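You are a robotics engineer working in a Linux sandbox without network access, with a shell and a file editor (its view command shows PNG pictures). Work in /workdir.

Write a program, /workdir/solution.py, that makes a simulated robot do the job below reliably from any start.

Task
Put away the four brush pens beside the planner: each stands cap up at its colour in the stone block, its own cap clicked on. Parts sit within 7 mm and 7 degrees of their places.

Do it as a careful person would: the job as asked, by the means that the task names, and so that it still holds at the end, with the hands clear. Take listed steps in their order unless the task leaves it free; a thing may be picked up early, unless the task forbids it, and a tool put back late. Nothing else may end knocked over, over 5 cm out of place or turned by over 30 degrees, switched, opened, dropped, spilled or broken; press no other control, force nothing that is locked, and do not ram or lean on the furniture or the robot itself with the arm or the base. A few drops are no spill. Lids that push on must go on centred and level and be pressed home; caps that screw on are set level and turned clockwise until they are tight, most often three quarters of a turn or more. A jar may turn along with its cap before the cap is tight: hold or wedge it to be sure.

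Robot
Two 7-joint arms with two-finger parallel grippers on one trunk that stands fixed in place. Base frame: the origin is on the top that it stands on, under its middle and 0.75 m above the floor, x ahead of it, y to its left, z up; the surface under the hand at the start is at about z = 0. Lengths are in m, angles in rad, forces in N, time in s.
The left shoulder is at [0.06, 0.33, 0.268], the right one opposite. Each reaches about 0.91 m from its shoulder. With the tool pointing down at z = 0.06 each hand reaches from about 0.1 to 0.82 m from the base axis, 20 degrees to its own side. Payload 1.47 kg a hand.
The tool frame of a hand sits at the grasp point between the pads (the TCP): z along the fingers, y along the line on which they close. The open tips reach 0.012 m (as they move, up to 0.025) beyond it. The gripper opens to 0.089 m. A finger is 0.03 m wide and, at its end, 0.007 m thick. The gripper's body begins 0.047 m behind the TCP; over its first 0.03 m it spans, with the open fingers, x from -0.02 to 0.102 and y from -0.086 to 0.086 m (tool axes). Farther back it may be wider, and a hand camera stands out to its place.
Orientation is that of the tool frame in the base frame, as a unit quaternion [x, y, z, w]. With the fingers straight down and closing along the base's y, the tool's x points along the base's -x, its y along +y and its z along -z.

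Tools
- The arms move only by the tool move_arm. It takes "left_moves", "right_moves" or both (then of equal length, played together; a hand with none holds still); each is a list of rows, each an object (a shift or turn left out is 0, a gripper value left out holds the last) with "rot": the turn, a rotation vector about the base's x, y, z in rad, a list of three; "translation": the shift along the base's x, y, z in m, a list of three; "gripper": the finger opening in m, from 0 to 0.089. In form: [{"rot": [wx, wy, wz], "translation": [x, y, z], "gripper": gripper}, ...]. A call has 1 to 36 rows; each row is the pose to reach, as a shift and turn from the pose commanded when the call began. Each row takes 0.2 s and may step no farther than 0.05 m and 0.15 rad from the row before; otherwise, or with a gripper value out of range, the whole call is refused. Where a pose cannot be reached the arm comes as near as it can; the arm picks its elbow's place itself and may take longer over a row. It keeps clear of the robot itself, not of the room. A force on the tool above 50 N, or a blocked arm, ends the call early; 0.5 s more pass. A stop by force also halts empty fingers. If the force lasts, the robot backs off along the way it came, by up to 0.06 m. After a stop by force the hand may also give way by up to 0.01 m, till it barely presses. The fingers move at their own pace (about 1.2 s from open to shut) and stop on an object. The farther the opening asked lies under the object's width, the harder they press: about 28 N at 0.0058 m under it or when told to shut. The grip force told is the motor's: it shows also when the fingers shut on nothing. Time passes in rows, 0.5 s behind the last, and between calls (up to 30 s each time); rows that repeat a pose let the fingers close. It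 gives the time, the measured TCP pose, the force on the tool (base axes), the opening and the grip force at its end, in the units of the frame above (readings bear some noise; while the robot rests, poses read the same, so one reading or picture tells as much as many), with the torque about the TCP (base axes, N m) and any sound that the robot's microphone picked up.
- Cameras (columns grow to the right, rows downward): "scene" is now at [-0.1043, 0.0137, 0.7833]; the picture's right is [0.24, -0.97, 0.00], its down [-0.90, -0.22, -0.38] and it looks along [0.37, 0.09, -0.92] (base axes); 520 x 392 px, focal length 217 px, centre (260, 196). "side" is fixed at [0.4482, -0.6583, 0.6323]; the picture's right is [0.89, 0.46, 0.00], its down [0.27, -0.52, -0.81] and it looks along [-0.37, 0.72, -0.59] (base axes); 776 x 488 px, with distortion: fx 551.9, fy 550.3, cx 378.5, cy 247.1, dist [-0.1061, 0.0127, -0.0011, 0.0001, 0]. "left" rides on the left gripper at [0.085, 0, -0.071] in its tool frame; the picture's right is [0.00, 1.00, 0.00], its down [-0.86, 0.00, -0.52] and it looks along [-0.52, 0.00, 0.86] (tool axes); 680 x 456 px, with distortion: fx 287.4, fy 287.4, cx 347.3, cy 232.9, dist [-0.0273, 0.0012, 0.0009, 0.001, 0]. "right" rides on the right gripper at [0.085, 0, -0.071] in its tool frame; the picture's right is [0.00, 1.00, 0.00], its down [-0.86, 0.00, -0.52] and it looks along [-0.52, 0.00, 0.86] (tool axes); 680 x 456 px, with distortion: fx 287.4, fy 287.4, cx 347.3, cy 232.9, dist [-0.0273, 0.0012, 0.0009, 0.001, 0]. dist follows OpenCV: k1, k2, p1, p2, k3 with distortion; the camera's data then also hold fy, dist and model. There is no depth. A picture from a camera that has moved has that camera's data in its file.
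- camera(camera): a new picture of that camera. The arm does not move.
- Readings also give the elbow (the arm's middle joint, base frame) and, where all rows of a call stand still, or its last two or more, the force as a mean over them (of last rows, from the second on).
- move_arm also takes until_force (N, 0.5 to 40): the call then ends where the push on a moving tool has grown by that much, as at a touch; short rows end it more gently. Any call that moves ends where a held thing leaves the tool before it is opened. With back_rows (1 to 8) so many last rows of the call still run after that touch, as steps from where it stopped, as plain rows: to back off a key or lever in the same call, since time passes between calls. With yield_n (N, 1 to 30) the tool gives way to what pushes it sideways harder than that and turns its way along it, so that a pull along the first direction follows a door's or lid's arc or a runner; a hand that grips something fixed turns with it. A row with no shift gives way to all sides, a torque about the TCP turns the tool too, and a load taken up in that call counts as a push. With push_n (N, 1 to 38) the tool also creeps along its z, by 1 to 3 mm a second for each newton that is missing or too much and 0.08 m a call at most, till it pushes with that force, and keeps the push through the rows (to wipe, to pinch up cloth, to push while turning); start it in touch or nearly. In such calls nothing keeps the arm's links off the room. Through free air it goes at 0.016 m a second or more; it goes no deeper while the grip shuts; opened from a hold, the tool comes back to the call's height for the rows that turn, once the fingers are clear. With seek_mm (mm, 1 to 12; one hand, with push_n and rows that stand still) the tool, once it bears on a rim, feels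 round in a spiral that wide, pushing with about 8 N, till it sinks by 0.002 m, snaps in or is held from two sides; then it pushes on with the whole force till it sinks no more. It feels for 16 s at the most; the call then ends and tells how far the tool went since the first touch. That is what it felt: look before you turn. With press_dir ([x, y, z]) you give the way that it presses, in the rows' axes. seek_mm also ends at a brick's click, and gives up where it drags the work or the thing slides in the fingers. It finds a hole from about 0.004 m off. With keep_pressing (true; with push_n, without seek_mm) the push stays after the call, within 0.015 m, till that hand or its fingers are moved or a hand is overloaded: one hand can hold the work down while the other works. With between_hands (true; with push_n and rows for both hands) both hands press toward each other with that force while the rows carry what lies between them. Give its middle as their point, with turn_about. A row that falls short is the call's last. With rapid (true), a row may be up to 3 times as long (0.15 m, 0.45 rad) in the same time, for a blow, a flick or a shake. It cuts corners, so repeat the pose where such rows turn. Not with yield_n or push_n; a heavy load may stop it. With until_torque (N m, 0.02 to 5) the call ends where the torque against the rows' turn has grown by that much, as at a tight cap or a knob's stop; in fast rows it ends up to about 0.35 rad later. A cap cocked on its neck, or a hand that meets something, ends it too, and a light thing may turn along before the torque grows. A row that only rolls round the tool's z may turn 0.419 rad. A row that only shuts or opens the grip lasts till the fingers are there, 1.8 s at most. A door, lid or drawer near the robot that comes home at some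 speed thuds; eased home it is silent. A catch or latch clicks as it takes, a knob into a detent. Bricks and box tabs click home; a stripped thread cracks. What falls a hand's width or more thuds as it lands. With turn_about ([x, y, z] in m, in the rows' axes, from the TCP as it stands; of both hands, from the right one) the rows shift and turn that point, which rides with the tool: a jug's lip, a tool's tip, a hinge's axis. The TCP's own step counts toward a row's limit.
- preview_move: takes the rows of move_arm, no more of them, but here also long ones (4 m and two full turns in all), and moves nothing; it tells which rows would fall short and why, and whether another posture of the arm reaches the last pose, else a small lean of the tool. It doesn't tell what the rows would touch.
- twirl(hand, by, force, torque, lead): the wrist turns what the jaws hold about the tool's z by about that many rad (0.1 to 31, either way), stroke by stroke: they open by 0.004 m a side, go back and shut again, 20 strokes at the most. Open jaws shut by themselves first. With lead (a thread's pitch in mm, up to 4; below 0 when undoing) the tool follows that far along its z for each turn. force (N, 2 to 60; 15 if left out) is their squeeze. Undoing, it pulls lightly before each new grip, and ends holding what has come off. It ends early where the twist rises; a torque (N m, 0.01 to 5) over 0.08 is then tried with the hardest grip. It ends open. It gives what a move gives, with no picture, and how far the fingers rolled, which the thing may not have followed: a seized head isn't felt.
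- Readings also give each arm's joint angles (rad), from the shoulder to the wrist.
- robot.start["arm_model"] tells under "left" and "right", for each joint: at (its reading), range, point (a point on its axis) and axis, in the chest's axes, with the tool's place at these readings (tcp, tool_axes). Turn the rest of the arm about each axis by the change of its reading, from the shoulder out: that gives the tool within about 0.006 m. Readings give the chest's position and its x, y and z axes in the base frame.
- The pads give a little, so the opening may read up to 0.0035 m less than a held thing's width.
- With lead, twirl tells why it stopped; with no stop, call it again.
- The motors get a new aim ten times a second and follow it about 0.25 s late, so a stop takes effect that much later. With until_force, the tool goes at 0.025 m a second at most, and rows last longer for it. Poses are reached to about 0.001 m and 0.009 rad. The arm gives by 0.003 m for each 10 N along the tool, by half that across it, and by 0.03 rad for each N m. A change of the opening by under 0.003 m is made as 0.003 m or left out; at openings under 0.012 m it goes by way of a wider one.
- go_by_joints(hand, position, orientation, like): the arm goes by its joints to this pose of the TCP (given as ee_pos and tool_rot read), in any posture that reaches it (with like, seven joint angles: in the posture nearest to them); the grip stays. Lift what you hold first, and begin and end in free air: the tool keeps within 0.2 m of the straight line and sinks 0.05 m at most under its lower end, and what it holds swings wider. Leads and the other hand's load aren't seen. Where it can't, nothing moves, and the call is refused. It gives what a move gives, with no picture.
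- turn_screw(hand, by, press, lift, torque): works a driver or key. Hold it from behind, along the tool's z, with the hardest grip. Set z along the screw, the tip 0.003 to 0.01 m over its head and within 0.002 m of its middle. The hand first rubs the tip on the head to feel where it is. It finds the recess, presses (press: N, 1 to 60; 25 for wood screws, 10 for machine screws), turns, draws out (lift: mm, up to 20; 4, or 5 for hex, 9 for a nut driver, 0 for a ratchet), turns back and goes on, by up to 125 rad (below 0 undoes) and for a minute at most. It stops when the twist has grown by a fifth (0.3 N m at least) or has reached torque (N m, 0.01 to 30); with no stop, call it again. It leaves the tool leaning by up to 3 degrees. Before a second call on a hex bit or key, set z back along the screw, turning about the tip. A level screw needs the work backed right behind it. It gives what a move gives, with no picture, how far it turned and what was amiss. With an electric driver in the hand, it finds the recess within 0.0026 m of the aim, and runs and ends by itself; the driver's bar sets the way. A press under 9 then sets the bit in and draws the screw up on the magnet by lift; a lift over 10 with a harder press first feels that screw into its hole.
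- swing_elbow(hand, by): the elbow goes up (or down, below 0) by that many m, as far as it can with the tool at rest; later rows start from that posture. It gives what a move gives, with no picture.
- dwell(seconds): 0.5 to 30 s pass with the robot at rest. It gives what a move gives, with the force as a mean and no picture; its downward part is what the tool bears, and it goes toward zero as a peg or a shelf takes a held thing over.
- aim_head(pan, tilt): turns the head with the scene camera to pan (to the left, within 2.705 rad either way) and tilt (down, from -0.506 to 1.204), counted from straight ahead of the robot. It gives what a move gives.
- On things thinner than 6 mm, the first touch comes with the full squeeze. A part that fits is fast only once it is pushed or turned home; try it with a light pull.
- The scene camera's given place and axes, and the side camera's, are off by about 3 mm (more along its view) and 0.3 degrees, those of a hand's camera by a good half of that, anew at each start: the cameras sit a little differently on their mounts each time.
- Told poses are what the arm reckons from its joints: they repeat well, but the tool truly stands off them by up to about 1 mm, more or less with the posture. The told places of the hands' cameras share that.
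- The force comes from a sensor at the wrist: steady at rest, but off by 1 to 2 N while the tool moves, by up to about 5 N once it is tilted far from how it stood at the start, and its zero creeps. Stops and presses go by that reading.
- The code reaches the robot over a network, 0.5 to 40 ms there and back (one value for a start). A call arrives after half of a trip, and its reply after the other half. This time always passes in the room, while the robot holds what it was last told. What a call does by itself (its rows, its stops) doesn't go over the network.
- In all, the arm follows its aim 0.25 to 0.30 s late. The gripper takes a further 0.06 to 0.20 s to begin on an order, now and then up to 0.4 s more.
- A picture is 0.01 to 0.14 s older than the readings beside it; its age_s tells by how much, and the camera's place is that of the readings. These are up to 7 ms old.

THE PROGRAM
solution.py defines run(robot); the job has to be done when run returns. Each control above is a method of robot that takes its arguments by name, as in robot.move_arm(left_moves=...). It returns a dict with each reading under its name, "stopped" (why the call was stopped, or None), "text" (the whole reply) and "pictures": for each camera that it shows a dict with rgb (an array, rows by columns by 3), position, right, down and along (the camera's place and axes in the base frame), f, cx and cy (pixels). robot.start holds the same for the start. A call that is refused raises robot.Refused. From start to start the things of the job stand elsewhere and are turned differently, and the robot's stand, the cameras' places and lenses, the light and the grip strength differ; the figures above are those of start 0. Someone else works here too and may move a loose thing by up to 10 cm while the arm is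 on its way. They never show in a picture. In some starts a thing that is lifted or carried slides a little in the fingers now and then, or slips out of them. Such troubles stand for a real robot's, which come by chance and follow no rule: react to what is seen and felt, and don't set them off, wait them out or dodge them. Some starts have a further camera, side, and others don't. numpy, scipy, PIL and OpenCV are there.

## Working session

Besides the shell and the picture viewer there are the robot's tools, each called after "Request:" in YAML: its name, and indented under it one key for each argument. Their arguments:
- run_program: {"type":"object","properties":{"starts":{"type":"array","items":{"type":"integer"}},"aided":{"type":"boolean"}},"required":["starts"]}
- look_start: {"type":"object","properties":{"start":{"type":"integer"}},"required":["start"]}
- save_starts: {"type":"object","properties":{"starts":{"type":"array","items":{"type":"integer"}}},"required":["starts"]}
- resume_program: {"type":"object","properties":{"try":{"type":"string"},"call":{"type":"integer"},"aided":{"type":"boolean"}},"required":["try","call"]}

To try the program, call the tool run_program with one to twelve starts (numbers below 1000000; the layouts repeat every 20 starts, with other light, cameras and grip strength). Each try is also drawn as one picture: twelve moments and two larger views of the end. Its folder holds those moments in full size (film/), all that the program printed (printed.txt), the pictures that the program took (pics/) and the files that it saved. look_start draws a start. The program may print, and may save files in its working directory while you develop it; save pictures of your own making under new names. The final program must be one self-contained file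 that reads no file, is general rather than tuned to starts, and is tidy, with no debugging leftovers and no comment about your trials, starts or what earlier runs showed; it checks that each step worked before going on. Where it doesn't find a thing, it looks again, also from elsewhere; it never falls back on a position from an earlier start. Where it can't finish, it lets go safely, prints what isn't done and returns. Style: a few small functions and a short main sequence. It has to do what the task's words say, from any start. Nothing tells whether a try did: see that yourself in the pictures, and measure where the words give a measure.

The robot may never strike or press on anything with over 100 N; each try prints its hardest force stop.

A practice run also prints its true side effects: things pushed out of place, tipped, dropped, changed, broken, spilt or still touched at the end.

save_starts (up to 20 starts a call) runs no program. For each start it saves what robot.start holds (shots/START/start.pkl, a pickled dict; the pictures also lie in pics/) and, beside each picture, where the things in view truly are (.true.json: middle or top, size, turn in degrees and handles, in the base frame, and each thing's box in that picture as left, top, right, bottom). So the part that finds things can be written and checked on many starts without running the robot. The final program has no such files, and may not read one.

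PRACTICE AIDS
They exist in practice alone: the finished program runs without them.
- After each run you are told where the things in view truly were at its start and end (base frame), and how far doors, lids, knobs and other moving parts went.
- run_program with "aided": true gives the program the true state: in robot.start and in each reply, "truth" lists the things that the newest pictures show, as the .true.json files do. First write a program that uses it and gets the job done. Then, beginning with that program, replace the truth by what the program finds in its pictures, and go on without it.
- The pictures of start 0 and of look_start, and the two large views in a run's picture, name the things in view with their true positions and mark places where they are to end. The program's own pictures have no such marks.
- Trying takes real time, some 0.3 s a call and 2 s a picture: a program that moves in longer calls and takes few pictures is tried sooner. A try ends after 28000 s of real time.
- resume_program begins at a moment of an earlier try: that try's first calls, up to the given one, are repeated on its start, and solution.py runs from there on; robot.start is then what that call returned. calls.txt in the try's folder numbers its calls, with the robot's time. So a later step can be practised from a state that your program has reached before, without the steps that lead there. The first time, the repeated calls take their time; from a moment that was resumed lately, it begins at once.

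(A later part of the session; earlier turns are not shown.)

```bash
cd /workdir && ls && wc -l src/*.py && cat build.sh && cat src/a_head.py src/b_arm.py
```

```text
__pycache__
base0.py
build.sh
common.py
devlib.py
exp.py
feas.py
kin0.py
ld.py
mont.py
new1.py
new2.py
pics
runs
shots
show.py
sol.py
solution.py
src
src_v1
start0
t.py
t2.py
v
vis0.py
   56 src/a_head.py
  146 src/b_arm.py
  348 src/c_see.py
   75 src/d_paths.py
  283 src/e_job.py
   56 src/z_dev.py
  964 total
#!/bin/bash
cd /workdir
cat src/a_head.py src/b_arm.py src/c_see.py src/d_paths.py src/e_job.py > sol.py
cp sol.py solution.py
if [ "$1" = dev ]; then cat src/z_dev.py >> solution.py; fi
python3 -m py_compile solution.py && wc -l solution.py
"""Stand the four brush pens in the stone block, each at its colour, and click their caps on."""
import itertools
from dataclasses import dataclass

import cv2
import numpy as np
from scipy import ndimage
from scipy.optimize import least_squares, linear_sum_assignment
from scipy.spatial.transform import Rotation

UP = np.array([0.0, 0.0, 1.0])

# The things, in m.
BLOCK_TOP = 0.056
HOLE_FLOOR = 0.012
HOLE_ROW = 0.045 * (np.arange(4) - 1.5)
PEN_LENGTH, CAP_LENGTH = 0.179, 0.048
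HALF_LENGTH = {"pen": PEN_LENGTH / 2, "cap": CAP_LENGTH / 2}
RADIUS = {"pen": 0.005, "cap": 0.006}
CAPPED_TOP = 0.201
DESK_DEPTH = 0.63  # the stores at the back of the desk are left alone

# The hand, in its tool frame.
CAMERA = np.array([0.085, 0.0, -0.071])
GAZE = np.array([-0.52, 0.0, 0.854])
FINGER_REACH = 0.025
WIDE = 0.089
FINGER_EDGES = 0.001 * np.array([  # round an open finger's outline as the camera sees it; y counts from the pad
    [[15.2, 7.3, -3], [15.2, 7.3, 9]], [[14.2, 6, 11.3], [14.2, 2, 11.3]],
    [[11, 0.6, 11.7], [-11, 0.6, 11.7]], [[-14.9, 0.2, 6], [-14.9, 0.2, -20]]])


class Trouble(Exception):
    """A step did not work out and has to be tried again."""


def unit(v):
    return v / np.linalg.norm(v, axis=-1, keepdims=True)


def heading(angle):
    return np.array([np.cos(angle), np.sin(angle), 0.0])


def frame(x, z):
    """Axes (as columns) with x as given and z as near to the given one as may be."""
    x = unit(np.asarray(x, float))
    y = unit(np.cross(z, x))
    return np.column_stack([x, y, np.cross(x, y)])


def pitched(rot, pitch, roll=0.0):
    """Tool axes turned about their y (fingers toward the camera's side), after a roll about their x."""
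    return rot @ Rotation.from_euler("XY", [roll, pitch]).as_matrix()


# ---------------------------------------------------------------- the arms

class Hand:
    """One arm: its readings, its moves and a kinematic model to choose postures with."""

    def __init__(self, robot, name):
        self.robot, self.name = robot, name
        model, chest = robot.start["arm_model"][name], np.array(robot.start["chest position"])
        self.zero = np.array(model["at"])
        self.low, self.high = np.array(model["range"]).T
        self.pivots, self.axes = np.array(model["point"]) + chest, unit(np.array(model["axis"]))
        self.tcp = np.array(model["tcp"]) + chest
        self.tool = Rotation.from_matrix(np.transpose(model["tool_axes"])).as_matrix()
        self.base = self.pivots[0] * [1, 1, 0]
        self.read(robot.start)
        self.mount = np.zeros(3)
        self.move(grip=WIDE)
        self.mount = mount_error(self.picture(), self)

    def read(self, reply):
        self.pos = np.array(reply[self.name + "_ee_pos"])
        self.rot = Rotation.from_quat(reply[self.name + "_tool_rot"]).as_matrix()
        self.joints = np.array(reply[self.name + "_joint angles"])
        self.width = reply[self.name + "_width"]
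        return reply

    def holds(self):
        return 0.007 < self.width < 0.016

    def picture(self):
        pic = self.robot.camera(camera=self.name)["pictures"][self.name]
        return {**pic, "position": pic["position"] + self.rot @ self.mount}

    def move(self, pos=None, rot=None, grip=None, step=0.04, **options):
        """Go along a straight line; returns the reply of the last call made."""
        shift = np.zeros(3) if pos is None else pos - self.pos
        turn = np.zeros(3) if rot is None else Rotation.from_matrix(rot @ self.rot.T).as_rotvec()
        count = max(1, int(np.ceil(max(np.linalg.norm(shift) / step, np.linalg.norm(turn) / 0.13))))
        for first in range(0, count, 36):
            rows = [{"translation": (shift * i / count).tolist(), "rot": (turn * i / count).tolist()}
                    for i in range(1, min(36, count - first) + 1)]
            if grip is not None:
                rows[0]["gripper"] = grip
            reply = self.read(self.robot.move_arm(**{self.name + "_moves": rows}, **options))
            if reply["stopped"]:
                break
        return reply

    def go(self, pos, rot=None, grip=None):
        """A straight move through free air that has to arrive."""
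        reply = self.move(pos, rot, grip)
        if reply["stopped"] or np.linalg.norm(self.pos - pos) > 0.008:
            raise Trouble(f"the {self.name} hand fell short: {reply['stopped']}")

    def forward(self, joints):
        """Tool place, tool axes, pivots and joint axes for each row of joint angles."""
        rot, shift = np.tile(np.eye(3), (len(joints), 1, 1)), np.zeros((len(joints), 3))
        pivots, axes = [], []
        for pivot, axis, angle in zip(self.pivots, self.axes, (joints - self.zero).T):
            pivots.append(rot @ pivot + shift)
            axes.append(rot @ axis)
            rot = Rotation.from_rotvec(axes[-1] * angle[:, None]).as_matrix() @ rot
            shift = pivots[-1] - rot @ pivot
        return rot @ self.tcp + shift, rot @ self.tool, np.stack(pivots, 1), np.stack(axes, 1)

    def inverse(self, pos, rot, joints, rounds):
        """Damped least squares from each row of joint angles; also tells which rows arrived."""
        for _ in range(rounds):
            at, turned, pivots, axes = self.forward(joints)
            error = np.hstack([pos - at, 0.3 * Rotation.from_matrix(rot @ turned.transpose(0, 2, 1)).as_rotvec()])
            jac = np.concatenate([np.cross(axes, at[:, None] - pivots), 0.3 * axes], 2)
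            step = (jac @ np.linalg.solve(jac.transpose(0, 2, 1) @ jac + 4e-4 * np.eye(6), error[..., None]))[..., 0]
            step /= np.maximum(1, np.abs(step).max(1, keepdims=True) / 0.4)
            joints = np.clip(joints + step, self.low, self.high)
        return joints, np.linalg.norm(error, axis=1) < 0.002

    def clearance(self, joints, posts, opening, held=0.0):
        """The least gap between the arm, as a string of balls, and the upright posts, for each row of angles."""
        at, rot, pivots, _ = self.forward(joints)
        y = opening / 2
        half = np.array([[0.009, y + 0.003, 0.018, 0.006], [-0.009, y + 0.003, 0.018, 0.006],
                         [0, y + 0.005, 0.003, 0.0095], [0, y + 0.01, -0.022, 0.009], [0, y + 0.022, -0.038, 0.009],
                         [0, 0.65 * y + 0.046, -0.05, 0.011], [0, 0.024, -0.075, 0.03], [held, 0, 0.018, 0.004]])
        tool = np.vstack([half, half * [-1, -1, 1, 1],
                          [[0.087, 0, -0.075, 0.028], [0, 0, -0.12, 0.05], [0, 0, -0.17, 0.045], [0, 0, -0.235, 0.05]]])
        shoulder, elbow, wrist, flange = pivots[:, 1], pivots[:, 3], pivots[:, 4], pivots[:, 6]
        arm = np.stack([0.3 * shoulder + 0.7 * elbow, elbow, (2 * elbow + wrist) / 3, (elbow + 2 * wrist) / 3,
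                        wrist, (wrist + flange) / 2], 1)
        balls = np.concatenate([at[:, None] + tool[:, :3] @ rot.transpose(0, 2, 1), arm], 1)
        radii = np.concatenate([tool[:, 3], [0.07, 0.08, 0.06, 0.055, 0.055, 0.045]])
        beside = np.linalg.norm(balls[:, :, None, :2] - posts[:, :2], axis=-1) - posts[:, 2]
        beyond = np.maximum(posts[:, 3] - balls[..., 2:], balls[..., 2:] - posts[:, 4])
        gaps = np.hypot(np.maximum(beside, 0), np.maximum(beyond, 0)).min(-1)
        return (np.minimum(gaps, np.where(radii > 0.02, balls[..., 2], 1)) - radii).min(1)

    def plan(self, paths, posts, held=0.0):
        """Rate paths, each a list of (place, axes, opening). Gives the best rating (above 0 is feasible),
        that path's index, and the joint angles in which to begin it."""
        tries, chance = 16, np.random.default_rng(0)
        places, rots, openings = (np.repeat([[pose[k] for pose in path] for path in paths], tries, 0) for k in range(3))
        joints = chance.uniform([-0.7, -0.5, -0.9, 1.2, -1.2, 0.7, -2.8], [0.7, 0.8, 0.9, 2.8, 1.2, 2.0, 2.8],
                                (len(places), 7))
        wrists = places[:, -1] - 0.24 * rots[:, -1, :, 2] - self.base
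        joints[:, 0] += self.axes[0, 2] * np.arctan2(wrists[:, 1], wrists[:, 0])
        rating = np.ones(len(joints))
        for k in reversed(range(places.shape[1])):
            last = k == places.shape[1] - 1
            joints, arrived = self.inverse(places[:, k], rots[:, k], joints, 40 if last else 12)
            spare = np.minimum(np.minimum(joints - self.low, self.high - joints).min(1), joints[:, 5] - 0.05)
            gap = self.clearance(joints, posts, openings[0, k], held)
            rating = np.minimum.reduce([rating, np.where(arrived, 1, -1), (spare - 0.03) / 0.3, (gap - 0.003) / 0.04])
            if last:
                slouch = np.abs(joints[:, 2]) + np.abs(joints[:, 4]) / 2
        rating = np.where(rating > 0, rating / (1 + 0.3 * slouch), rating)
        return rating.max(), rating.argmax() // tries, joints[rating.argmax()]

    def travel(self, goal, posts, held=0.0):
        """Swing by the joints into a posture, leaning the arm back midway if that clears the posts better."""
        blend = np.linspace(0, 1, 12)[1:-1, None]

        def gap(via):
            line = np.vstack([self.joints + blend * (via - self.joints), via, via + blend * (goal - via)])
            return min(self.clearance(line, posts, self.width, held).min(), 0.04)

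        vias = [(self.joints + goal) / 2 - [0, lean, 0, bend, 0, 0, 0] for lean in (0, 0.2, 0.4) for bend in (0, 0.3)]
        best = int(np.argmax([gap(via) for via in vias]))
        if gap(vias[best]) < 0.005:
            raise Trouble(f"no clear way for the {self.name} arm")
        for posture in [vias[best], goal] if best else [goal]:
            self.swing(posture)

    def swing(self, goal, splits=2):
        pos, rot, _, _ = self.forward(goal[None])
        try:
            reply = self.read(self.robot.go_by_joints(
                hand=self.name, position=pos[0].tolist(), like=goal.tolist(),
                orientation=Rotation.from_matrix(rot[0]).as_quat().tolist()))
        except self.robot.Refused as refusal:
            if not splits:
                raise Trouble(f"the {self.name} arm cannot swing there: {refusal}")
            self.swing((self.joints + goal) / 2, splits - 1)
            return self.swing(goal, splits - 1)
        if reply["stopped"]:
            raise Trouble(f"the {self.name} arm was stopped: {reply['stopped']}")
```

```bash
cd /workdir && cat src/c_see.py
```

```text
# ---------------------------------------------------------------- seeing

COLOURS = {"ochre": (160, 115, 35), "sand": (205, 175, 150), "sage": (100, 115, 80), "rose": (150, 100, 105)}
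CAP_TINTS = np.array([[0.92, 0.3, -0.75], [1.13, 0.69, 0.46], [0.41, 0.2, -0.14], [0.78, 0.1, -0.02]])  # log(body / collar)
PEN_TEAL = 0.166  # from the butt to the brush
CAP_COLLAR = 0.0175  # the teal part at the mouth
SWATCH_OFFSET, SWATCH_HALF = 0.0268, np.array([0.0146, 0.011])


@dataclass(eq=False)
class Rod:
    """A pen or a cap; its axis runs from the butt to the tip, or from the closed end to the mouth."""
    kind: str
    middle: np.ndarray
    axis: np.ndarray
    costs: np.ndarray = 0.0  # how badly each of the colours fits it
    colour: str = None
    sightings: int = 1


@dataclass
class Block:
    middle: np.ndarray  # of the row of holes, on the top
    row: np.ndarray
    holes: dict


def sample(pic, points):
    """The picture's colours at a grid of points in space; black where they are out of view."""
    rel = points - pic["position"]
    depth = np.maximum(rel @ pic["along"], 1e-3)
    x, y = rel @ pic["right"] / depth, rel @ pic["down"] / depth
    k1, k2, p1, p2, k3 = pic.get("dist", np.zeros(5))
    r2 = np.minimum(x * x + y * y, 4.0)
    radial = 1 + r2 * (k1 + r2 * (k2 + r2 * k3))
    u = pic["f"] * (x * radial + 2 * p1 * x * y + p2 * (r2 + 2 * x * x)) + pic["cx"] - 0.5
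    v = pic.get("fy", pic["f"]) * (y * radial + p1 * (r2 + 2 * y * y) + 2 * p2 * x * y) + pic["cy"] - 0.5
    return cv2.remap(pic["rgb"].astype(np.float32), u.astype(np.float32), v.astype(np.float32), cv2.INTER_LINEAR)


def grid(origin, first, along_first, second, along_second):
    """Points of a plane, indexed by the steps along its first and its second direction."""
    return origin + along_first[:, None, None] * first + along_second[None, :, None] * second


def top_view(pic, centre, half, pitch):
    steps = np.arange(-half, half, pitch)
    points = grid(centre, heading(0), steps, heading(np.pi / 2), steps)
    return sample(pic, points), points


def teal(rgb):
    """From 0 to 1: how surely a colour is that of the barrels."""
    excess = (np.minimum(rgb[..., 1], rgb[..., 2]) - rgb[..., 0]) / (rgb.max(-1) + 15)
    return np.clip((excess - 0.07) / 0.09, 0, 1)


def chroma(rgb):
    logs = np.log(np.asarray(rgb, float) + 8)
    return logs - logs.mean(-1, keepdims=True)


def colour_costs(rgb):
    return np.linalg.norm(chroma(rgb) - chroma(list(COLOURS.values())), axis=1)


def centre_line(pic, middle, axis, side, half, reach=0.008):
    """Shift and turn a line, within the plane of axis and side, onto the middle of the teal band near it."""
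    along, across = np.arange(-half, half, 0.001), np.arange(-reach, reach + 1e-6, 0.0004)
    for _ in range(3):
        band = teal(sample(pic, grid(middle, axis, along, side, across)))
        full = band.sum(1) * 0.0004 > 0.004
        if full.sum() < 0.5 * len(along):
            return None
        offsets, stations = band[full] @ across / band[full].sum(1), along[full]
        weights = np.ones(len(stations))
        for _ in range(4):
            slope, offset = np.polyfit(stations, offsets, 1, w=weights)
            weights = 1 / np.hypot(1, (offsets - slope * stations - offset) / 0.0003)
        middle, axis, side = middle + offset * side, unit(axis + slope * side), unit(side - slope * axis)
    return middle, axis


def strip(pic, origin, axis, along, reach):
    """The colours on a band along a line, turned to face the camera, in steps of 0.5 mm across."""
    side = unit(np.cross(axis, origin - pic["position"]))
    return sample(pic, grid(origin, axis, along, side, np.arange(-reach, reach + 1e-6, 0.0005)))


def teal_run(rgb):
    """The first and the last row of the stretch in which the middle of a strip is teal."""
    middle = rgb.shape[1] // 2
    total = np.cumsum(teal(rgb[:, middle - 6:middle + 7]).max(1) - 0.75)
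    last = np.argmax(total - np.minimum.accumulate(total))
    return np.argmin(total[:last + 1]) + 1, last


def dark_widths(rgb):
    """How wide the dark band down the middle of a strip is in each row; its narrower side counts."""
    red, middle = rgb[..., 0] + 5, rgb.shape[1] // 2
    dark = np.clip((0.8 - red / np.percentile(red, 85, axis=1, keepdims=True)) / 0.3, 0, 1)
    halves = [np.maximum.accumulate(half[:, -16:], axis=1) for half in (dark[:, :middle], dark[:, :middle:-1])]
    return np.minimum(*halves).sum(1) * 0.001


def match_pen(pic, middle, axis):
    """The uncapped pen on this line, if there is one: a teal barrel with a dark brush beyond one end."""
    along = np.arange(-0.17, 0.17, 0.001)
    rgb = strip(pic, middle, axis, along, 0.016)
    first, last = teal_run(rgb)
    if not 145 < last - first < 200 or first < 10 or last > len(along) - 10 or not rgb[[first - 8, last + 8], 32].all():
        return None
    width = dark_widths(rgb) * PEN_TEAL / (along[last] - along[first])
    brush = np.minimum(width[last + 3:last + 9], 0.003).mean() - np.minimum(width[first - 8:first - 2], 0.003).mean()
    if not 0.0078 < np.median(width[first:last]) < 0.0128 or teal(rgb[first:last, [6, -7]]).mean(0).max() > 0.45:
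        return None
    barrel = teal(rgb[:, 20:45]).sum(1) * 0.0005
    way = np.sign(brush + 0.5 * (barrel[first + 3:first + 13].mean() - barrel[last - 12:last - 2].mean()))
    return Rod("pen", middle + axis * (along[first] + along[last] + way * (PEN_LENGTH - PEN_TEAL)) / 2, way * axis)


def pen_at(pic, middle, axis):
    line = centre_line(pic, middle, axis, np.cross(UP, axis), 0.06)
    return line and match_pen(pic, *line)


def cap_at(pic, collar):
    """The cap whose teal collar is here, if a body of one of the four colours joins it."""
    core = slice(15, 34)

    def view(angle, near, far):
        return strip(pic, collar, -heading(angle), np.arange(near, far, 0.001), 0.012)

    def stands_out(angle):
        logs = np.log(view(angle, 0.014, 0.052) + 8)
        profile = logs[:20].mean(0)
        around = [profile[:6].mean(0), profile[-6:].mean(0), logs[-4:, core].mean((0, 1))]
        contrast = np.minimum([np.linalg.norm(profile[core] - other, axis=1).mean() for other in around], 0.6)
        return contrast.min() + 0.2 * contrast.mean() - 2 * np.linalg.norm(logs[:20, core].std(0), axis=1).mean()

    def sharpness(angle):
        logs = np.log(view(angle, -0.004, 0.034) + 8)
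        return sum(np.square(np.diff(part.mean(0), axis=0)).sum() for part in (logs[:9], logs[16:]))

    rough = max(np.radians(np.arange(0, 360, 5)), key=stands_out)
    angle = max(rough + np.radians(np.arange(-10, 10.1, 0.5)), key=sharpness)
    body, band = view(angle, 0.015, 0.034)[:, core], view(angle, -0.004, 0.004)[:, core]
    matt = np.argsort(body[..., 2].mean(0))[:7]
    tint = np.log(body[:, matt].mean((0, 1)) + 8) - np.log(band[:, matt].mean((0, 1)) + 8)
    costs = np.linalg.norm(tint - CAP_TINTS, axis=1)
    in_view = view(angle, -0.012, 0.042).any(-1).all()
    if not in_view or stands_out(rough) < 0.15 or costs.min() > 0.4 or teal(body).mean() > 0.1 or teal(band).mean() < 0.5:
        return None
    return Rod("cap", collar - (CAP_LENGTH - CAP_COLLAR) / 2 * heading(angle), heading(angle), costs)


def longest_line(points):
    """The middle and direction of the narrow band that holds the most of these points."""
    def crowd(angle):
        counts, edges = np.histogram((points - points.mean(0)) @ heading(angle), 200, (-0.2, 0.2))
        counts = np.convolve(counts, np.ones(5), "same")
        return counts.max(), angle, edges[counts.argmax()] + 0.001

    _, angle, offset = max(crowd(angle) for angle in np.radians(np.arange(180)))
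    near = np.abs((points - points.mean(0)) @ heading(angle) - offset) < 0.007
    return np.median(points[near], axis=0), heading(angle + np.pi / 2), near


def find_rods(pic, centre, half, pitch=0.001):
    """The loose pens and caps around centre, taken to lie at its height."""
    rgb, points = top_view(pic, centre, half, pitch)
    mask = ndimage.binary_closing(ndimage.gaussian_filter(teal(rgb), 0.0008 / pitch) > 0.5, iterations=2)
    labels, _ = ndimage.label(mask & (points[..., 0] < DESK_DEPTH))
    rods = []
    for label, box in enumerate(ndimage.find_objects(labels), 1):
        blob = points[box][labels[box] == label]
        while 500e-6 < len(blob) * pitch ** 2 < 6000e-6:
            middle, axis, near = longest_line(blob)
            rods.append(pen_at(pic, middle, axis))
            blob = blob[~near]
        if 40e-6 < len(blob) * pitch ** 2 <= 500e-6 and np.linalg.norm(blob.std(0)) < 0.011:
            rods.append(cap_at(pic, blob.mean(0)))
    return [rod for rod in rods if rod is not None]


def block_template(angle, pitch):
    steps = np.arange(-0.11, 0.11 + 1e-6, pitch)
    points = grid(np.zeros(3), heading(0), steps, heading(np.pi / 2), steps)
    along, across = points @ heading(angle), points @ heading(angle - np.pi / 2)
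    local = np.abs(along[..., None] - HOLE_ROW).min(-1)
    shade = np.where((np.abs(along) < 0.093) & (np.abs(across - 0.007) < 0.0355), 1.0, 0.5)
    shade[(local < SWATCH_HALF[0]) & (np.abs(across - SWATCH_OFFSET) < SWATCH_HALF[1])] = 0.4
    shade[np.hypot(local, across) < 0.008] = 0.3
    return shade.astype(np.float32), ((np.abs(along) < 0.097) & (np.abs(across - 0.007) < 0.038)).astype(np.float32)


def edge_offsets(pic, spots, outward, reach, brightness):
    """How far from each spot, along its direction, the picture brightens fastest, and how fast."""
    steps = np.arange(-reach, reach, 0.0002)
    profiles = brightness(sample(pic, spots[:, None] + steps[:, None] * outward[:, None]), axis=-1)
    rise = ndimage.gaussian_filter1d(profiles, 3, order=1)
    return steps[rise.argmax(1)], rise.max(1)


def mount_error(pic, hand):
    """How far a hand's camera truly sits from its told place, in the tool frame, going by the open fingers."""
    spots, outward = [], []
    for side, edge in itertools.product((1, -1), FINGER_EDGES):
        start, end = (edge + [0, hand.width / 2, 0]) * [1, side, 1]
        spots += list(np.linspace(start, end, 12))
        outward += [side * unit(np.cross(start - CAMERA, end - start))] * 12
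    spots, outward, error = np.array(spots), np.array(outward), np.zeros(3)
    for reach in (0.006, 0.003, 0.002):
        offsets, _ = edge_offsets(pic, hand.pos + (spots - error) @ hand.rot.T, outward @ hand.rot.T, reach, np.max)
        error += least_squares(lambda v: (outward @ v + offsets) / 0.0003, np.zeros(3), loss="cauchy").x
    return error


def fit_swatches(pic, middle, angle):
    """Move the block's pose onto the edges of its swatches; also tells what share of them agrees."""
    steps = np.linspace(-0.8, 0.8, 9)
    sides = [((sign, t), (sign, 0)) for sign in (-1, 1) for t in steps]
    sides += [(spot[::-1], normal[::-1]) for spot, normal in sides]
    spots = np.array([[x, SWATCH_OFFSET] + SWATCH_HALF * spot for x in HOLE_ROW for spot, _ in sides])
    normals = np.array([normal for _ in HOLE_ROW for _, normal in sides])
    for reach in (0.005, 0.003, 0.002):
        axes = np.array([heading(angle), heading(angle - np.pi / 2)])
        arms, outward = spots @ axes, normals @ axes
        offsets, rise = edge_offsets(pic, middle + arms, outward, reach, np.min)
        rates = np.column_stack([outward[:, :2], np.cross(arms, outward)[:, 2], np.ones(len(spots))])
        fit = least_squares(lambda v: rates @ v - offsets, np.zeros(4), loss="cauchy", f_scale=0.0004,
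                            x_scale=[1, 1, 20, 1], gtol=1e-14)
        middle, angle = middle + [*fit.x[:2], 0], angle + fit.x[2]
    return middle, angle, np.mean((np.abs(fit.fun) < 0.0007) & (rise > 0.8))


def find_block(pic, centre, half):
    pitch = 0.002
    rgb, points = top_view(pic, np.array([*centre[:2], BLOCK_TOP]), half + 0.11, pitch)
    white = ndimage.gaussian_filter(rgb.min(-1), 0.7)
    found = []
    for angle in np.radians(np.arange(0, 360, 4)):
        template, mask = block_template(angle, pitch)
        scores = np.nan_to_num(cv2.matchTemplate(white, template, cv2.TM_CCOEFF_NORMED, mask=mask), posinf=0, neginf=0)
        scores[scores > 1] = 0
        peak = np.unravel_index(scores.argmax(), scores.shape)
        found.append((scores.max(), angle, points[tuple(np.array(peak) + len(template) // 2)]))
    fits = [fit_swatches(pic, middle, angle) for _, angle, middle in sorted(found, key=lambda f: -f[0])[:4]]
    middle, angle, agreeing = max(fits, key=lambda fit: fit[2])
    if agreeing < 0.45:
        return None
    row, side = heading(angle), heading(angle - np.pi / 2)
    holes, costs = middle + HOLE_ROW[:, None] * row, []
    for hole in holes:
        patch = sample(pic, grid(hole + SWATCH_OFFSET * side, row, np.linspace(-0.012, 0.012, 13),
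                                 side, np.linspace(-0.008, 0.008, 9))).reshape(-1, 3)
        costs.append(colour_costs(np.median(patch[np.argsort(teal(patch), kind="stable")[:40]], axis=0)))
    order = linear_sum_assignment(costs)[1]
    return Block(middle, row, {list(COLOURS)[k]: hole for k, hole in zip(order, holes)})


def triangulate(pics, points):
    """Where the sight lines from each picture's camera through its point come closest."""
    across = [np.eye(3) - np.outer(ray, ray) for ray in (unit(p - pic["position"]) for pic, p in zip(pics, points))]
    return np.linalg.solve(sum(across), sum(a @ pic["position"] for a, pic in zip(across, pics)))


def stereo_line(pics, lines, near):
    """The line in space that shows as each picture's (point, direction): its point nearest to near, and its axis."""
    normals = np.array([unit(np.cross(point - pic["position"], axis)) for pic, (point, axis) in zip(pics, lines)])
    axis = unit(np.cross(*normals))
    axis *= np.sign(axis @ lines[0][1])
    levels = [normal @ pic["position"] for normal, pic in zip(normals, pics)]
    return np.linalg.solve(np.vstack([normals, axis]), [*levels, axis @ near]), axis


def stereo_rod(pics, rods):
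    """One rod in space from how it shows in two pictures."""
    if rods[0].kind == "cap":
        collars = [rod.middle + (CAP_LENGTH - CAP_COLLAR) / 2 * rod.axis for rod in rods]
        middle = triangulate(pics, collars) - (CAP_LENGTH - CAP_COLLAR) / 2 * rods[0].axis
        return Rod("cap", middle, unit(rods[0].axis + rods[1].axis), (rods[0].costs + rods[1].costs) / 2)
    pen = match_pen(pics[0], *stereo_line(pics, [(rod.middle, rod.axis) for rod in rods], rods[0].middle))
    if pen:
        pen.costs = sum(pen_colour_costs(pic, pen) for pic in pics)
    return pen


def pen_colour_costs(pic, pen):
    """How badly each of the four colours fits the dots on a pen's barrel."""
    toward = unit(np.cross(pen.axis, np.cross(pic["position"] - pen.middle, pen.axis)))
    butt = pen.middle - PEN_LENGTH / 2 * pen.axis + 0.004 * toward
    patch = sample(pic, grid(butt, pen.axis, np.arange(0.027, 0.066, 0.0003),
                             np.cross(toward, pen.axis), np.arange(-0.003, 0.0031, 0.0003)))
    barrel = np.percentile(patch, 30, axis=0)
    extra = (patch - barrel).reshape(-1, 3)
    dots = extra[np.argsort(-extra[:, 0])[:len(extra) // 12]].mean(0)
    return np.linalg.norm(unit(dots) - unit(np.array(list(COLOURS.values())) - [45.0, 80.0, 85.0]), axis=1)


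def held_pen(pic, hand, pen):
    """The pen in the tool frame, from where its two ends show; pen is how it was last known to sit there."""
    pivot = pen.middle - pen.axis * pen.middle[0] / pen.axis[0]
    line = centre_line(pic, hand.pos + hand.rot @ (pivot + [0.04, 0, 0]), hand.rot[:, 0], hand.rot[:, 1], 0.022)
    if line is None:
        return None
    pivot[1] = hand.rot[:, 1] @ (line[0] - hand.pos)
    upper, lower = np.arange(0.02, 0.105, 0.0003), np.arange(-0.025, -0.125, -0.0005)
    _, last = teal_run(strip(pic, hand.pos + hand.rot @ pivot, hand.rot[:, 0], upper, 0.003))
    red = np.percentile(strip(pic, hand.pos + hand.rot @ pivot, hand.rot[:, 0], lower, 0.0025)[..., 0], 25, axis=1)
    rise = ndimage.gaussian_filter1d(np.log(red + 30), 3, order=1)
    butt = np.argmax(rise > 0.6 * rise.max())
    butt += np.argmax(rise[butt:butt + 10])
    if rise.max() < 0.04 or not 30 < last < len(upper) - 5:
        return None
    sights = [pivot + [lower[butt], 0, 0], pivot + [upper[last], 0, 0]]
    return seat_rod("pen", pivot, sights, [(-PEN_LENGTH / 2, -0.0043), (PEN_TEAL - PEN_LENGTH / 2, -0.002)])


def seat_rod(kind, pivot, sights, marks):
    """Slide and turn a rod through the pivot, between the pads, till its marks (along, outward) lie on the sights."""
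    def pose(v):
        return pivot + v[0] * pitched(np.eye(3), v[1])[:, 0], pitched(np.eye(3), v[1])

    def misses(v):
        middle, rot = pose(v)
        return [np.cross(unit(sight - CAMERA), middle + rot @ [along, 0, out] - CAMERA)[1] * 1e3
                for sight, (along, out) in zip(sights, marks)]

    middle, rot = pose(least_squares(misses, [0.0, 0.0]).x)
    return Rod(kind, middle, rot[:, 0])


def held_cap(pic, hand, cap):
    """The cap in the tool frame, from where its ends show; cap is how it was last known to sit there."""
    line = centre_line(pic, hand.pos + hand.rot @ (cap.middle + 0.018 * cap.axis), hand.rot @ cap.axis,
                       hand.rot[:, 1], 0.008, reach=0.01)
    if line is None:
        return None
    return Rod("cap", np.array([cap.middle[0], hand.rot[:, 1] @ (line[0] - hand.pos), cap.middle[2]]), cap.axis)


def upright_line(pic, hole, low, high):
    """How the pen that stands in this hole shows between two heights: a point and a direction."""
    middle = np.array([*hole[:2], (low + high) / 2])
    return centre_line(pic, middle, UP, unit(np.cross(UP, middle - pic["position"])), (high - low) / 2, reach=0.013)
```

```bash
cd /workdir && cat src/d_paths.py src/e_job.py src/z_dev.py
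```

```text
# ---------------------------------------------------------------- paths

FIXED_POSTS = [[0, 0, 0.055, 0, 0.14], [-0.03, 0, 0.035, 0, 0.9], [1.58, 0, 1.0, 0, 0.16]]  # x, y, radius, bottom, top
HOVER, DEPTH = 0.025, 0.03  # of a pen's butt: over its hole, and in it when it is let go
OPEN_AIR = np.array([0.38, 0.0, 0.28])


@dataclass
class Grip:
    lean: float
    roll: float
    opening: float
    merit: float


GRIPS = [Grip(0, 0, 0.027, 1.0), Grip(-0.2, 0, 0.027, 0.4), Grip(0.2, 0, 0.027, 0.4)]
GRIPS += [Grip(lean, roll, 0.022, 0.15) for lean in (0, -0.2, 0.2) for roll in (-0.13, 0.13)]


def posts_of(block):
    side = np.cross(block.row, UP)
    centre = block.middle + 0.007 * side
    posts = [[*(centre + s * block.row)[:2], 0.036, 0, BLOCK_TOP] for s in np.linspace(-0.06, 0.06, 5)]
    return posts + [[*(centre + s * block.row + t * side)[:2], 0.012, 0, BLOCK_TOP]
                    for s in (-0.083, 0.083) for t in (-0.026, 0.026)]


def facing(target, rot, distance):
    """The tool's place at which its camera sees the target a little above the fingers."""
    return target - rot @ (CAMERA + distance * unit(GAZE + [0.12, 0, 0.07]))


def grasp_pose(rod, grip):
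    """Tool place and axes that take a rod by the fingers' ends, just above what it lies on."""
    rot = pitched(frame(rod.axis, -UP), grip.lean, grip.roll)
    shift = 0.0 if rod.kind == "pen" else -0.004
    raised = 0.0007 + 0.015 * abs(grip.lean) + (grip.opening / 2 + 0.008) * abs(grip.roll)
    return rod.middle + shift * rod.axis - (FINGER_REACH - RADIUS[rod.kind] + raised) * rot[:, 2], rot


def grasp_path(rod, grip, aside):
    """Entry, on the way, side look, look, halfway down, grasp."""
    pos, rot = grasp_pose(rod, grip)
    look = pos + 0.085 * UP
    entry = look + [0.4, 0.4, 1.0] * (OPEN_AIR - look)
    return [(entry, rot, WIDE), ((entry + look) / 2, rot, WIDE), (look + aside * rot[:, 1], rot, WIDE),
            (look, rot, WIDE), ((look + pos) / 2, rot, grip.opening), (pos, rot, grip.opening)]


def upright_pose(held, angle, end):
    """Tool place and axes, facing this way, at which a held pen has its butt, or a cap its mouth, down at end."""
    way, length = (1, PEN_LENGTH) if held.kind == "pen" else (-1, CAP_LENGTH)
    rot = frame(way * UP, heading(angle)) @ frame(held.axis, UP).T
    return end + length / 2 * UP - rot @ held.middle, rot


def pen_path(block, hole, held, angle):
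    """Look at the block, on the way, ready, backed off, above the hole, in the hole."""
    above, rot = upright_pose(held, angle, hole + HOVER * UP)
    inside, tilted = above - (HOVER + DEPTH) * UP, pitched(frame(UP, heading(angle)), -np.pi / 4)
    look, ready = facing(block.middle, tilted, 0.33), above + 0.04 * UP - 0.02 * heading(angle)
    return [(look, tilted, 0.01), ((look + ready) / 2, pitched(rot, -np.pi / 8), 0.01), (ready, rot, 0.02),
            (inside - 0.025 * heading(angle), rot, 0.02), (above, rot, 0.02), (inside, rot, 0.02)]


def cap_path(block, hole, held, angle):
    """Look at the block, on the way, the two looks at the pen, above the tip, pressed home."""
    home, rot = upright_pose(held, angle, np.array([*hole[:2], CAPPED_TOP - CAP_LENGTH]))
    tilted = frame(-heading(angle), -UP)
    look, ready = facing(block.middle, tilted, 0.33), home + 0.035 * UP - 0.045 * heading(angle)
    return [(look, tilted, 0.013), ((look + ready) / 2, pitched(rot, np.pi / 4), 0.013),
            (ready - 0.02 * rot[:, 1], rot, 0.013), (ready + 0.02 * rot[:, 1], rot, 0.013),
            (home + 0.05 * UP, rot, 0.022), (home, rot, 0.022)]


# ---------------------------------------------------------------- the job

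WORK_MIDDLE = np.array([0.3, 0.0, 0.0055])
LOOKOUTS = [(0.42, 0.18), (0.42, -0.18), (0.3, 0.03), (0.5, -0.03), (0.3, 0.3), (0.3, -0.3), (0.5, 0.33), (0.5, -0.33)]
PARKED = np.array([1.3, -0.2, -2.3, 1.85, -0.15, 1.4, -1.0])  # hand and elbow outward, the shoulder's bulge backward
ATTEMPTS = 14


def nearest(rods, like, within):
    """The rod of the same kind that lies nearest to a given one, if it is near enough."""
    rods = [rod for rod in rods if rod.kind == like.kind and np.linalg.norm(rod.middle - like.middle) < within]
    return min(rods, key=lambda rod: np.linalg.norm(rod.middle - like.middle), default=None)


def in_tool(hand, rod):
    return Rod(rod.kind, (rod.middle - hand.pos) @ hand.rot, rod.axis @ hand.rot)


def name_colours(rods, colours):
    """Give each of the colours to the rod that it fits, all of them at once."""
    columns = [list(COLOURS).index(colour) for colour in colours]
    costs = np.array([rod.costs[columns] + 0.2 / rod.sightings for rod in rods]).reshape(len(rods), len(columns))
    for i, k in zip(*linear_sum_assignment(costs)):
        rods[i].colour = colours[k]


class Job:
    def __init__(self, robot):
        self.hands = [Hand(robot, "left"), Hand(robot, "right")]
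        self.hand, self.route, self.block, self.loose = self.hands[0], None, None, []
        self.to_do = {"pen": list(COLOURS), "cap": list(COLOURS)}
        self.tries = dict.fromkeys(COLOURS, 0)

    # ---- getting about

    def other(self, hand):
        return self.hands[hand is self.hands[0]]

    def posts(self, hand, but=None):
        """All that an arm has to keep clear of, as upright cylinders."""
        posts = FIXED_POSTS + [[*each.base[:2], 0.06, 0, 0.3] for each in self.hands]
        posts += [[*self.other(hand).base[:2], 0.07, 0.22, 0.6]]
        if self.block:
            posts += posts_of(self.block)
            posts += [[*hole[:2], 0.007, 0, CAPPED_TOP] for colour, hole in self.block.holes.items()
                      if colour not in self.to_do["pen"] + [but]]
        return np.array(posts)

    def send(self, hand, pos, rot):
        rating, _, joints = hand.plan([[(pos, rot, hand.width)]], self.posts(hand))
        if rating <= 0:
            raise Trouble(f"the {hand.name} hand cannot reach {pos.round(2)}")
        hand.travel(joints, self.posts(hand))

    def park(self, hand):
        if np.abs(hand.joints - PARKED).max() > 0.2:
            hand.travel(PARKED, self.posts(hand))

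    def call_on(self, hand):
        """Give one hand the desk to itself."""
        self.park(self.other(hand))
        self.hand = hand

    # ---- finding

    def overlook(self, spot):
        """Look down on the desk from above a spot, and note the block and the loose things."""
        self.call_on(self.hands[int(spot[1] < 0)])
        rot = pitched(frame(-heading(0), -UP), 0.5)
        self.send(self.hand, np.array([*spot, 0.44]) - rot @ CAMERA, rot)
        pic = self.hand.picture()
        self.block = find_block(pic, spot, 0.28) or self.block
        for rod in find_rods(pic, WORK_MIDDLE, 0.6):
            known = nearest(self.loose, rod, 0.028)
            if known is None:
                self.loose.append(rod)
            else:
                known.sightings += 1
                known.costs = known.costs + (rod.costs - known.costs) / known.sightings

    def survey(self):
        """Look from one place after another till all that is left to do has been seen twice; then tell the colours."""
        self.loose = []
        for spot in LOOKOUTS:
            self.overlook(spot)
            sure = [rod.kind for rod in self.loose if rod.sightings > 1]
            if self.block and all(sure.count(kind) >= len(colours) for kind, colours in self.to_do.items()):
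                break
        if self.block is None:
            raise Trouble("the block is not to be seen")
        self.loose.sort(key=lambda rod: -rod.sightings)
        pens = [rod for rod in self.loose if rod.kind == "pen"][:len(self.to_do["pen"])]
        for pen in pens:
            self.inspect(pen)
            self.hand.go(*self.route[0])
        name_colours(pens, self.to_do["pen"])
        name_colours([rod for rod in self.loose if rod.kind == "cap"], self.to_do["cap"])

    def find(self, kind, colour):
        for rod in self.loose:
            if (rod.kind, rod.colour) == (kind, colour):
                return rod
        raise Trouble(f"the {colour} {kind} is not to be seen")

    def choose_grasp(self, rod):
        options = []
        for grip, hand in itertools.product(GRIPS, self.hands):
            if options and max(option[0] for option in options) >= 0.7 * grip.merit:
                break
            routes = [grasp_path(rod, grip, aside) for aside in (-0.04, 0.04)]
            rating, index, joints = hand.plan(routes, self.posts(hand), HALF_LENGTH[rod.kind])
            options.append((rating * grip.merit, hand, grip, routes[index], joints))
        rating, *choice = max(options, key=lambda option: option[0])
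        if rating <= 0:
            raise Trouble(f"no hand can take the {rod.kind} at {rod.middle.round(2)}")
        return choice

    def inspect(self, rod):
        """Bring a hand over a rod and measure it from two places; gives the grip that will take it."""
        for _ in range(3):
            hand, grip, self.route, joints = self.choose_grasp(rod)
            self.call_on(hand)
            hand.travel(joints, self.posts(hand))
            pics = []
            for pose in self.route[2:4]:
                hand.go(*pose)
                pics.insert(0, hand.picture())
            views = [nearest(find_rods(pic, rod.middle, 0.16, 0.0007), rod, 0.035) for pic in pics]
            found = None not in views and stereo_rod(pics, views)
            if not found or not -0.005 < found.middle[2] < 0.07:
                break
            settled = np.linalg.norm(found.middle - rod.middle) < 0.02 and found.axis @ rod.axis > 0.98
            rod.middle, rod.axis, rod.costs = found.middle, found.axis, found.costs
            if settled:
                return grip
            hand.go(*self.route[0])
        raise Trouble(f"the {rod.kind} is not where it was")

    # ---- handling

    def pick(self, rod):
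        """Take a rod up; gives how it sits in the hand."""
        grip, hand = self.inspect(rod), self.hand
        flat = abs(rod.axis[2]) < 0.05
        if flat:
            rod.axis = unit(rod.axis * [1, 1, 0])
        pos, rot = grasp_pose(rod, grip)
        hand.go(pos + 0.05 * UP, rot, grip.opening)
        hand.go(pos + 0.02 * UP, rot)
        if hand.move(pos - 0.006 * UP, rot, step=0.0015, until_force=2.5)["stopped"]:
            if hand.pos[2] > pos[2] + 0.005:
                raise Trouble(f"something lies in the way of the fingers at the {rod.kind}")
            if flat:
                rod.middle[2] += hand.pos[2] - pos[2] + 0.0007
            hand.move(hand.pos + 0.0005 * UP)
        hand.move(grip=0.0)
        held = in_tool(hand, rod)
        self.route[-1] = hand.pos, hand.rot, grip.opening
        hand.go(pos + 0.085 * UP)
        hand.go(self.route[0][0])
        if not hand.holds():
            raise Trouble(f"the {rod.kind} is not in the fingers")
        return held

    def approach(self, held, colour, make_path):
        """Carry a rod to the block, find the block anew and turn the rod upright in front of its hole."""
        hand, angles = self.hand, np.radians(np.arange(90, 300, 10))
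        paths = [make_path(self.block, self.block.holes[colour], held, angle) for angle in angles]
        rating, index, joints = hand.plan(paths, self.posts(hand, but=colour))
        if rating <= 0:
            raise Trouble(f"the {hand.name} hand cannot reach the {colour} hole")
        hand.travel(joints, self.posts(hand), HALF_LENGTH[held.kind])
        block = find_block(hand.picture(), self.block.middle, 0.12)
        if block is None or np.linalg.norm(block.holes[colour] - self.block.holes[colour]) > 0.02:
            raise Trouble("the block is not where it was")
        self.block = block
        path = make_path(block, block.holes[colour], held, angles[index])
        hand.go(*path[2][:2])
        return path, angles[index]

    def stand(self, colour):
        held = self.pick(self.find("pen", colour))
        path, angle = self.approach(held, colour, pen_path)
        hand, hole = self.hand, self.block.holes[colour]
        for _ in range(4):
            held = hand.holds() and held_pen(hand.picture(), hand, held)
            if not held:
                raise Trouble("the pen is not to be seen in the fingers")
            above, rot = upright_pose(held, angle, hole + HOVER * UP)
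            if np.linalg.norm(above - hand.pos) < 0.002:
                break
            hand.go(above, rot)
        rim = above[2] - HOVER
        hand.go(above - (HOVER - 0.008) * UP, rot)
        for _ in range(3):
            if not hand.move(hand.pos + (rim - DEPTH - hand.pos[2]) * UP, step=0.002, until_force=3)["stopped"]:
                break
        if hand.pos[2] > rim - 0.005:
            raise Trouble("the pen does not enter its hole")
        hand.move(grip=0.02)
        hand.go(hand.pos - 0.025 * heading(angle))
        hand.go(hand.pos + 0.06 * UP - 0.02 * heading(angle))
        if upright_line(hand.picture(), hole, 0.12, 0.165) is None:
            raise Trouble("the pen does not stand in its hole")
        self.to_do["pen"].remove(colour)
        hand.go(*path[0][:2])

    def cap(self, colour):
        held = self.pick(self.find("cap", colour))
        path, angle = self.approach(held, colour, cap_path)
        hand, hole = self.hand, self.block.holes[colour]
        pics = [hand.picture()]
        hand.go(*path[3][:2])
        pics.append(hand.picture())
        lines = [upright_line(pic, hole, 0.115, 0.165) for pic in pics]
        if None in lines:
            raise Trouble("the pen is not to be seen in its hole")
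        point, _ = stereo_line(pics, lines, np.array([*hole[:2], 0.14]))
        tip = hole + (point - hole) * (HOLE_FLOOR + PEN_LENGTH - 0.034) / (point[2] - 0.034)
        tip[2] = HOLE_FLOOR + PEN_LENGTH
        held = hand.holds() and held_cap(pics[1], hand, held)
        if not held:
            raise Trouble("the cap is not to be seen in the fingers")
        above, rot = upright_pose(held, angle, tip + 0.008 * UP)
        hand.go(above - 0.03 * heading(angle), rot)
        hand.go(above, rot)
        hand.picture()
        hand.move(above - 0.05 * UP, step=0.004, until_force=4)
        if hand.pos[2] > above[2] - 0.03:
            raise Trouble("the cap does not slide onto the pen")
        if not any("snap" in hand.move(hand.pos - 0.014 * UP, step=0.0015, until_force=force)["text"] for force in (12, 18)):
            raise Trouble("the cap did not click")
        hand.move(grip=0.022)
        hand.go(hand.pos - 0.04 * heading(angle))
        self.to_do["cap"].remove(colour)
        hand.picture()
        hand.go(*path[0][:2])

    def recover(self):
        """Draw the hand out from among the things, and lay what it holds back where that came from."""
        hand = self.hand
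        if hand.holds():
            hand.move(hand.pos + 0.05 * UP)
        hand.move(hand.pos - 0.045 * hand.rot[:, 2])
        hand.move(hand.pos + max(0.3 - hand.pos[2], 0) * UP)
        if hand.holds():
            pos, rot, opening = self.route[-1]
            hand.travel(hand.plan([self.route], self.posts(hand))[2], self.posts(hand), held=0.09)
            hand.go(*self.route[3][:2])
            hand.move(pos, rot, step=0.004, until_force=2)
            hand.move(grip=opening)
            hand.go(*self.route[3][:2])
            hand.go(*self.route[0])
        hand.move(grip=WIDE)

    def crowding(self, colour):
        """How near the loose things of a colour lie to the other colours' holes."""
        return min((np.linalg.norm(rod.middle - hole) for rod in self.loose if rod.colour == colour
                    for other, hole in self.block.holes.items() if other != colour), default=1)

    def work(self):
        self.survey()
        for colour in sorted(self.to_do["cap"], key=lambda colour: (self.tries[colour] // 3, self.crowding(colour))):
            self.tries[colour] += 1
            if colour in self.to_do["pen"]:
                self.stand(colour)
            self.cap(colour)


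def run(robot):
    job = Job(robot)
    for attempt in range(ATTEMPTS):
        try:
            job.work()
            break
        except Trouble as trouble:
            print(f"Trying again: {trouble}.")
            job.recover()
    for hand in job.hands:
        job.park(hand)
    for kind, colours in job.to_do.items():
        if colours:
            print(f"Not done: {kind} of {', '.join(colours)}.")


# ======== dev only
import sys, pickle, traceback
np.set_printoptions(precision=4, suppress=True, linewidth=200)
LOG = []
def _truth(o):
    t = o.get('truth')
    if isinstance(t, dict): t = t['things']
    return {x['name']: x for x in t if 'brush pen' in x['name'] or 'pen cap' in x['name'] or 'block' in x['name']} if t else None
class Recorder:
    def __init__(s, robot): s._r = robot; s.start = robot.start; s.Refused = robot.Refused; s.n = 0
    def __getattr__(s, name):
        f = getattr(s._r, name)
        def call(**kw):
            fr = sys._getframe(1); st = []
            while fr: st.append(fr.f_code.co_name); fr = fr.f_back
            e = dict(call=name, stack=[x for x in st[::-1] if not x.startswith(('_', '<', 'run'))], kw={k: v for k, v in kw.items() if 'moves' not in k})
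            e['hand'] = kw.get('hand') or kw.get('camera') or ('left' if 'left_moves' in kw else 'right')
            try: o = f(**kw)
            except s.Refused as r:
                e['refused'] = str(r); LOG.append(e); raise
            s.n += 1; e['n'] = s.n
            e['reply'] = {k: v for k, v in o.items() if k != 'truth'}; e['truth'] = _truth(o); LOG.append(e)
            return o
        return call
def _wrap(name):
    f = globals()[name]
    def g(*a, **k):
        r = f(*a, **k)
        def plain(x):
            if isinstance(x, (Rod, Block)): return {k: (v.copy() if hasattr(v, 'copy') else v) for k, v in vars(x).items()}
            if isinstance(x, Hand): return dict(pos=x.pos.copy(), rot=x.rot.copy(), width=x.width, name=x.name)
            if isinstance(x, (list, tuple)): return [plain(y) for y in x]
            return x
        LOG.append(dict(fn=name, args=plain(a), kwargs=k, result=plain(r))); return r
    globals()[name] = g
for _n in ['find_rods', 'find_block', 'stereo_rod', 'pen_colour_costs', 'held_pen', 'held_cap', 'upright_line', 'stereo_line', 'in_tool']:
    if _n in globals(): _wrap(_n)
ATTEMPTS = 3
TRUE_COLOURS = True
_pcc = pen_colour_costs
def pen_colour_costs(pic, pen):
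    r = _pcc(pic, pen); T = {}
    for e in LOG: T.update(e.get('truth') or {})
    if not TRUE_COLOURS or not T: return r
    return np.array([np.linalg.norm(np.array(T[c + ' brush pen']['centre']) - pen.middle) * 20 if c + ' brush pen' in T else 9 for c in COLOURS])
_print = print
def print(*a):
    LOG.append(dict(note=' '.join(map(str, a)))); _print(sum('n' in e for e in LOG), *a)
_run = run
def run(robot):
    LOG.append(dict(call='start', stack=[], truth=_truth(robot.start), reply={k: v for k, v in robot.start.items() if k not in ('truth', 'pictures')}))
    try: _run(Recorder(robot))
    except Exception: print(traceback.format_exc()[-700:])
    finally: pickle.dump(LOG, open('log.pkl', 'wb'))
```

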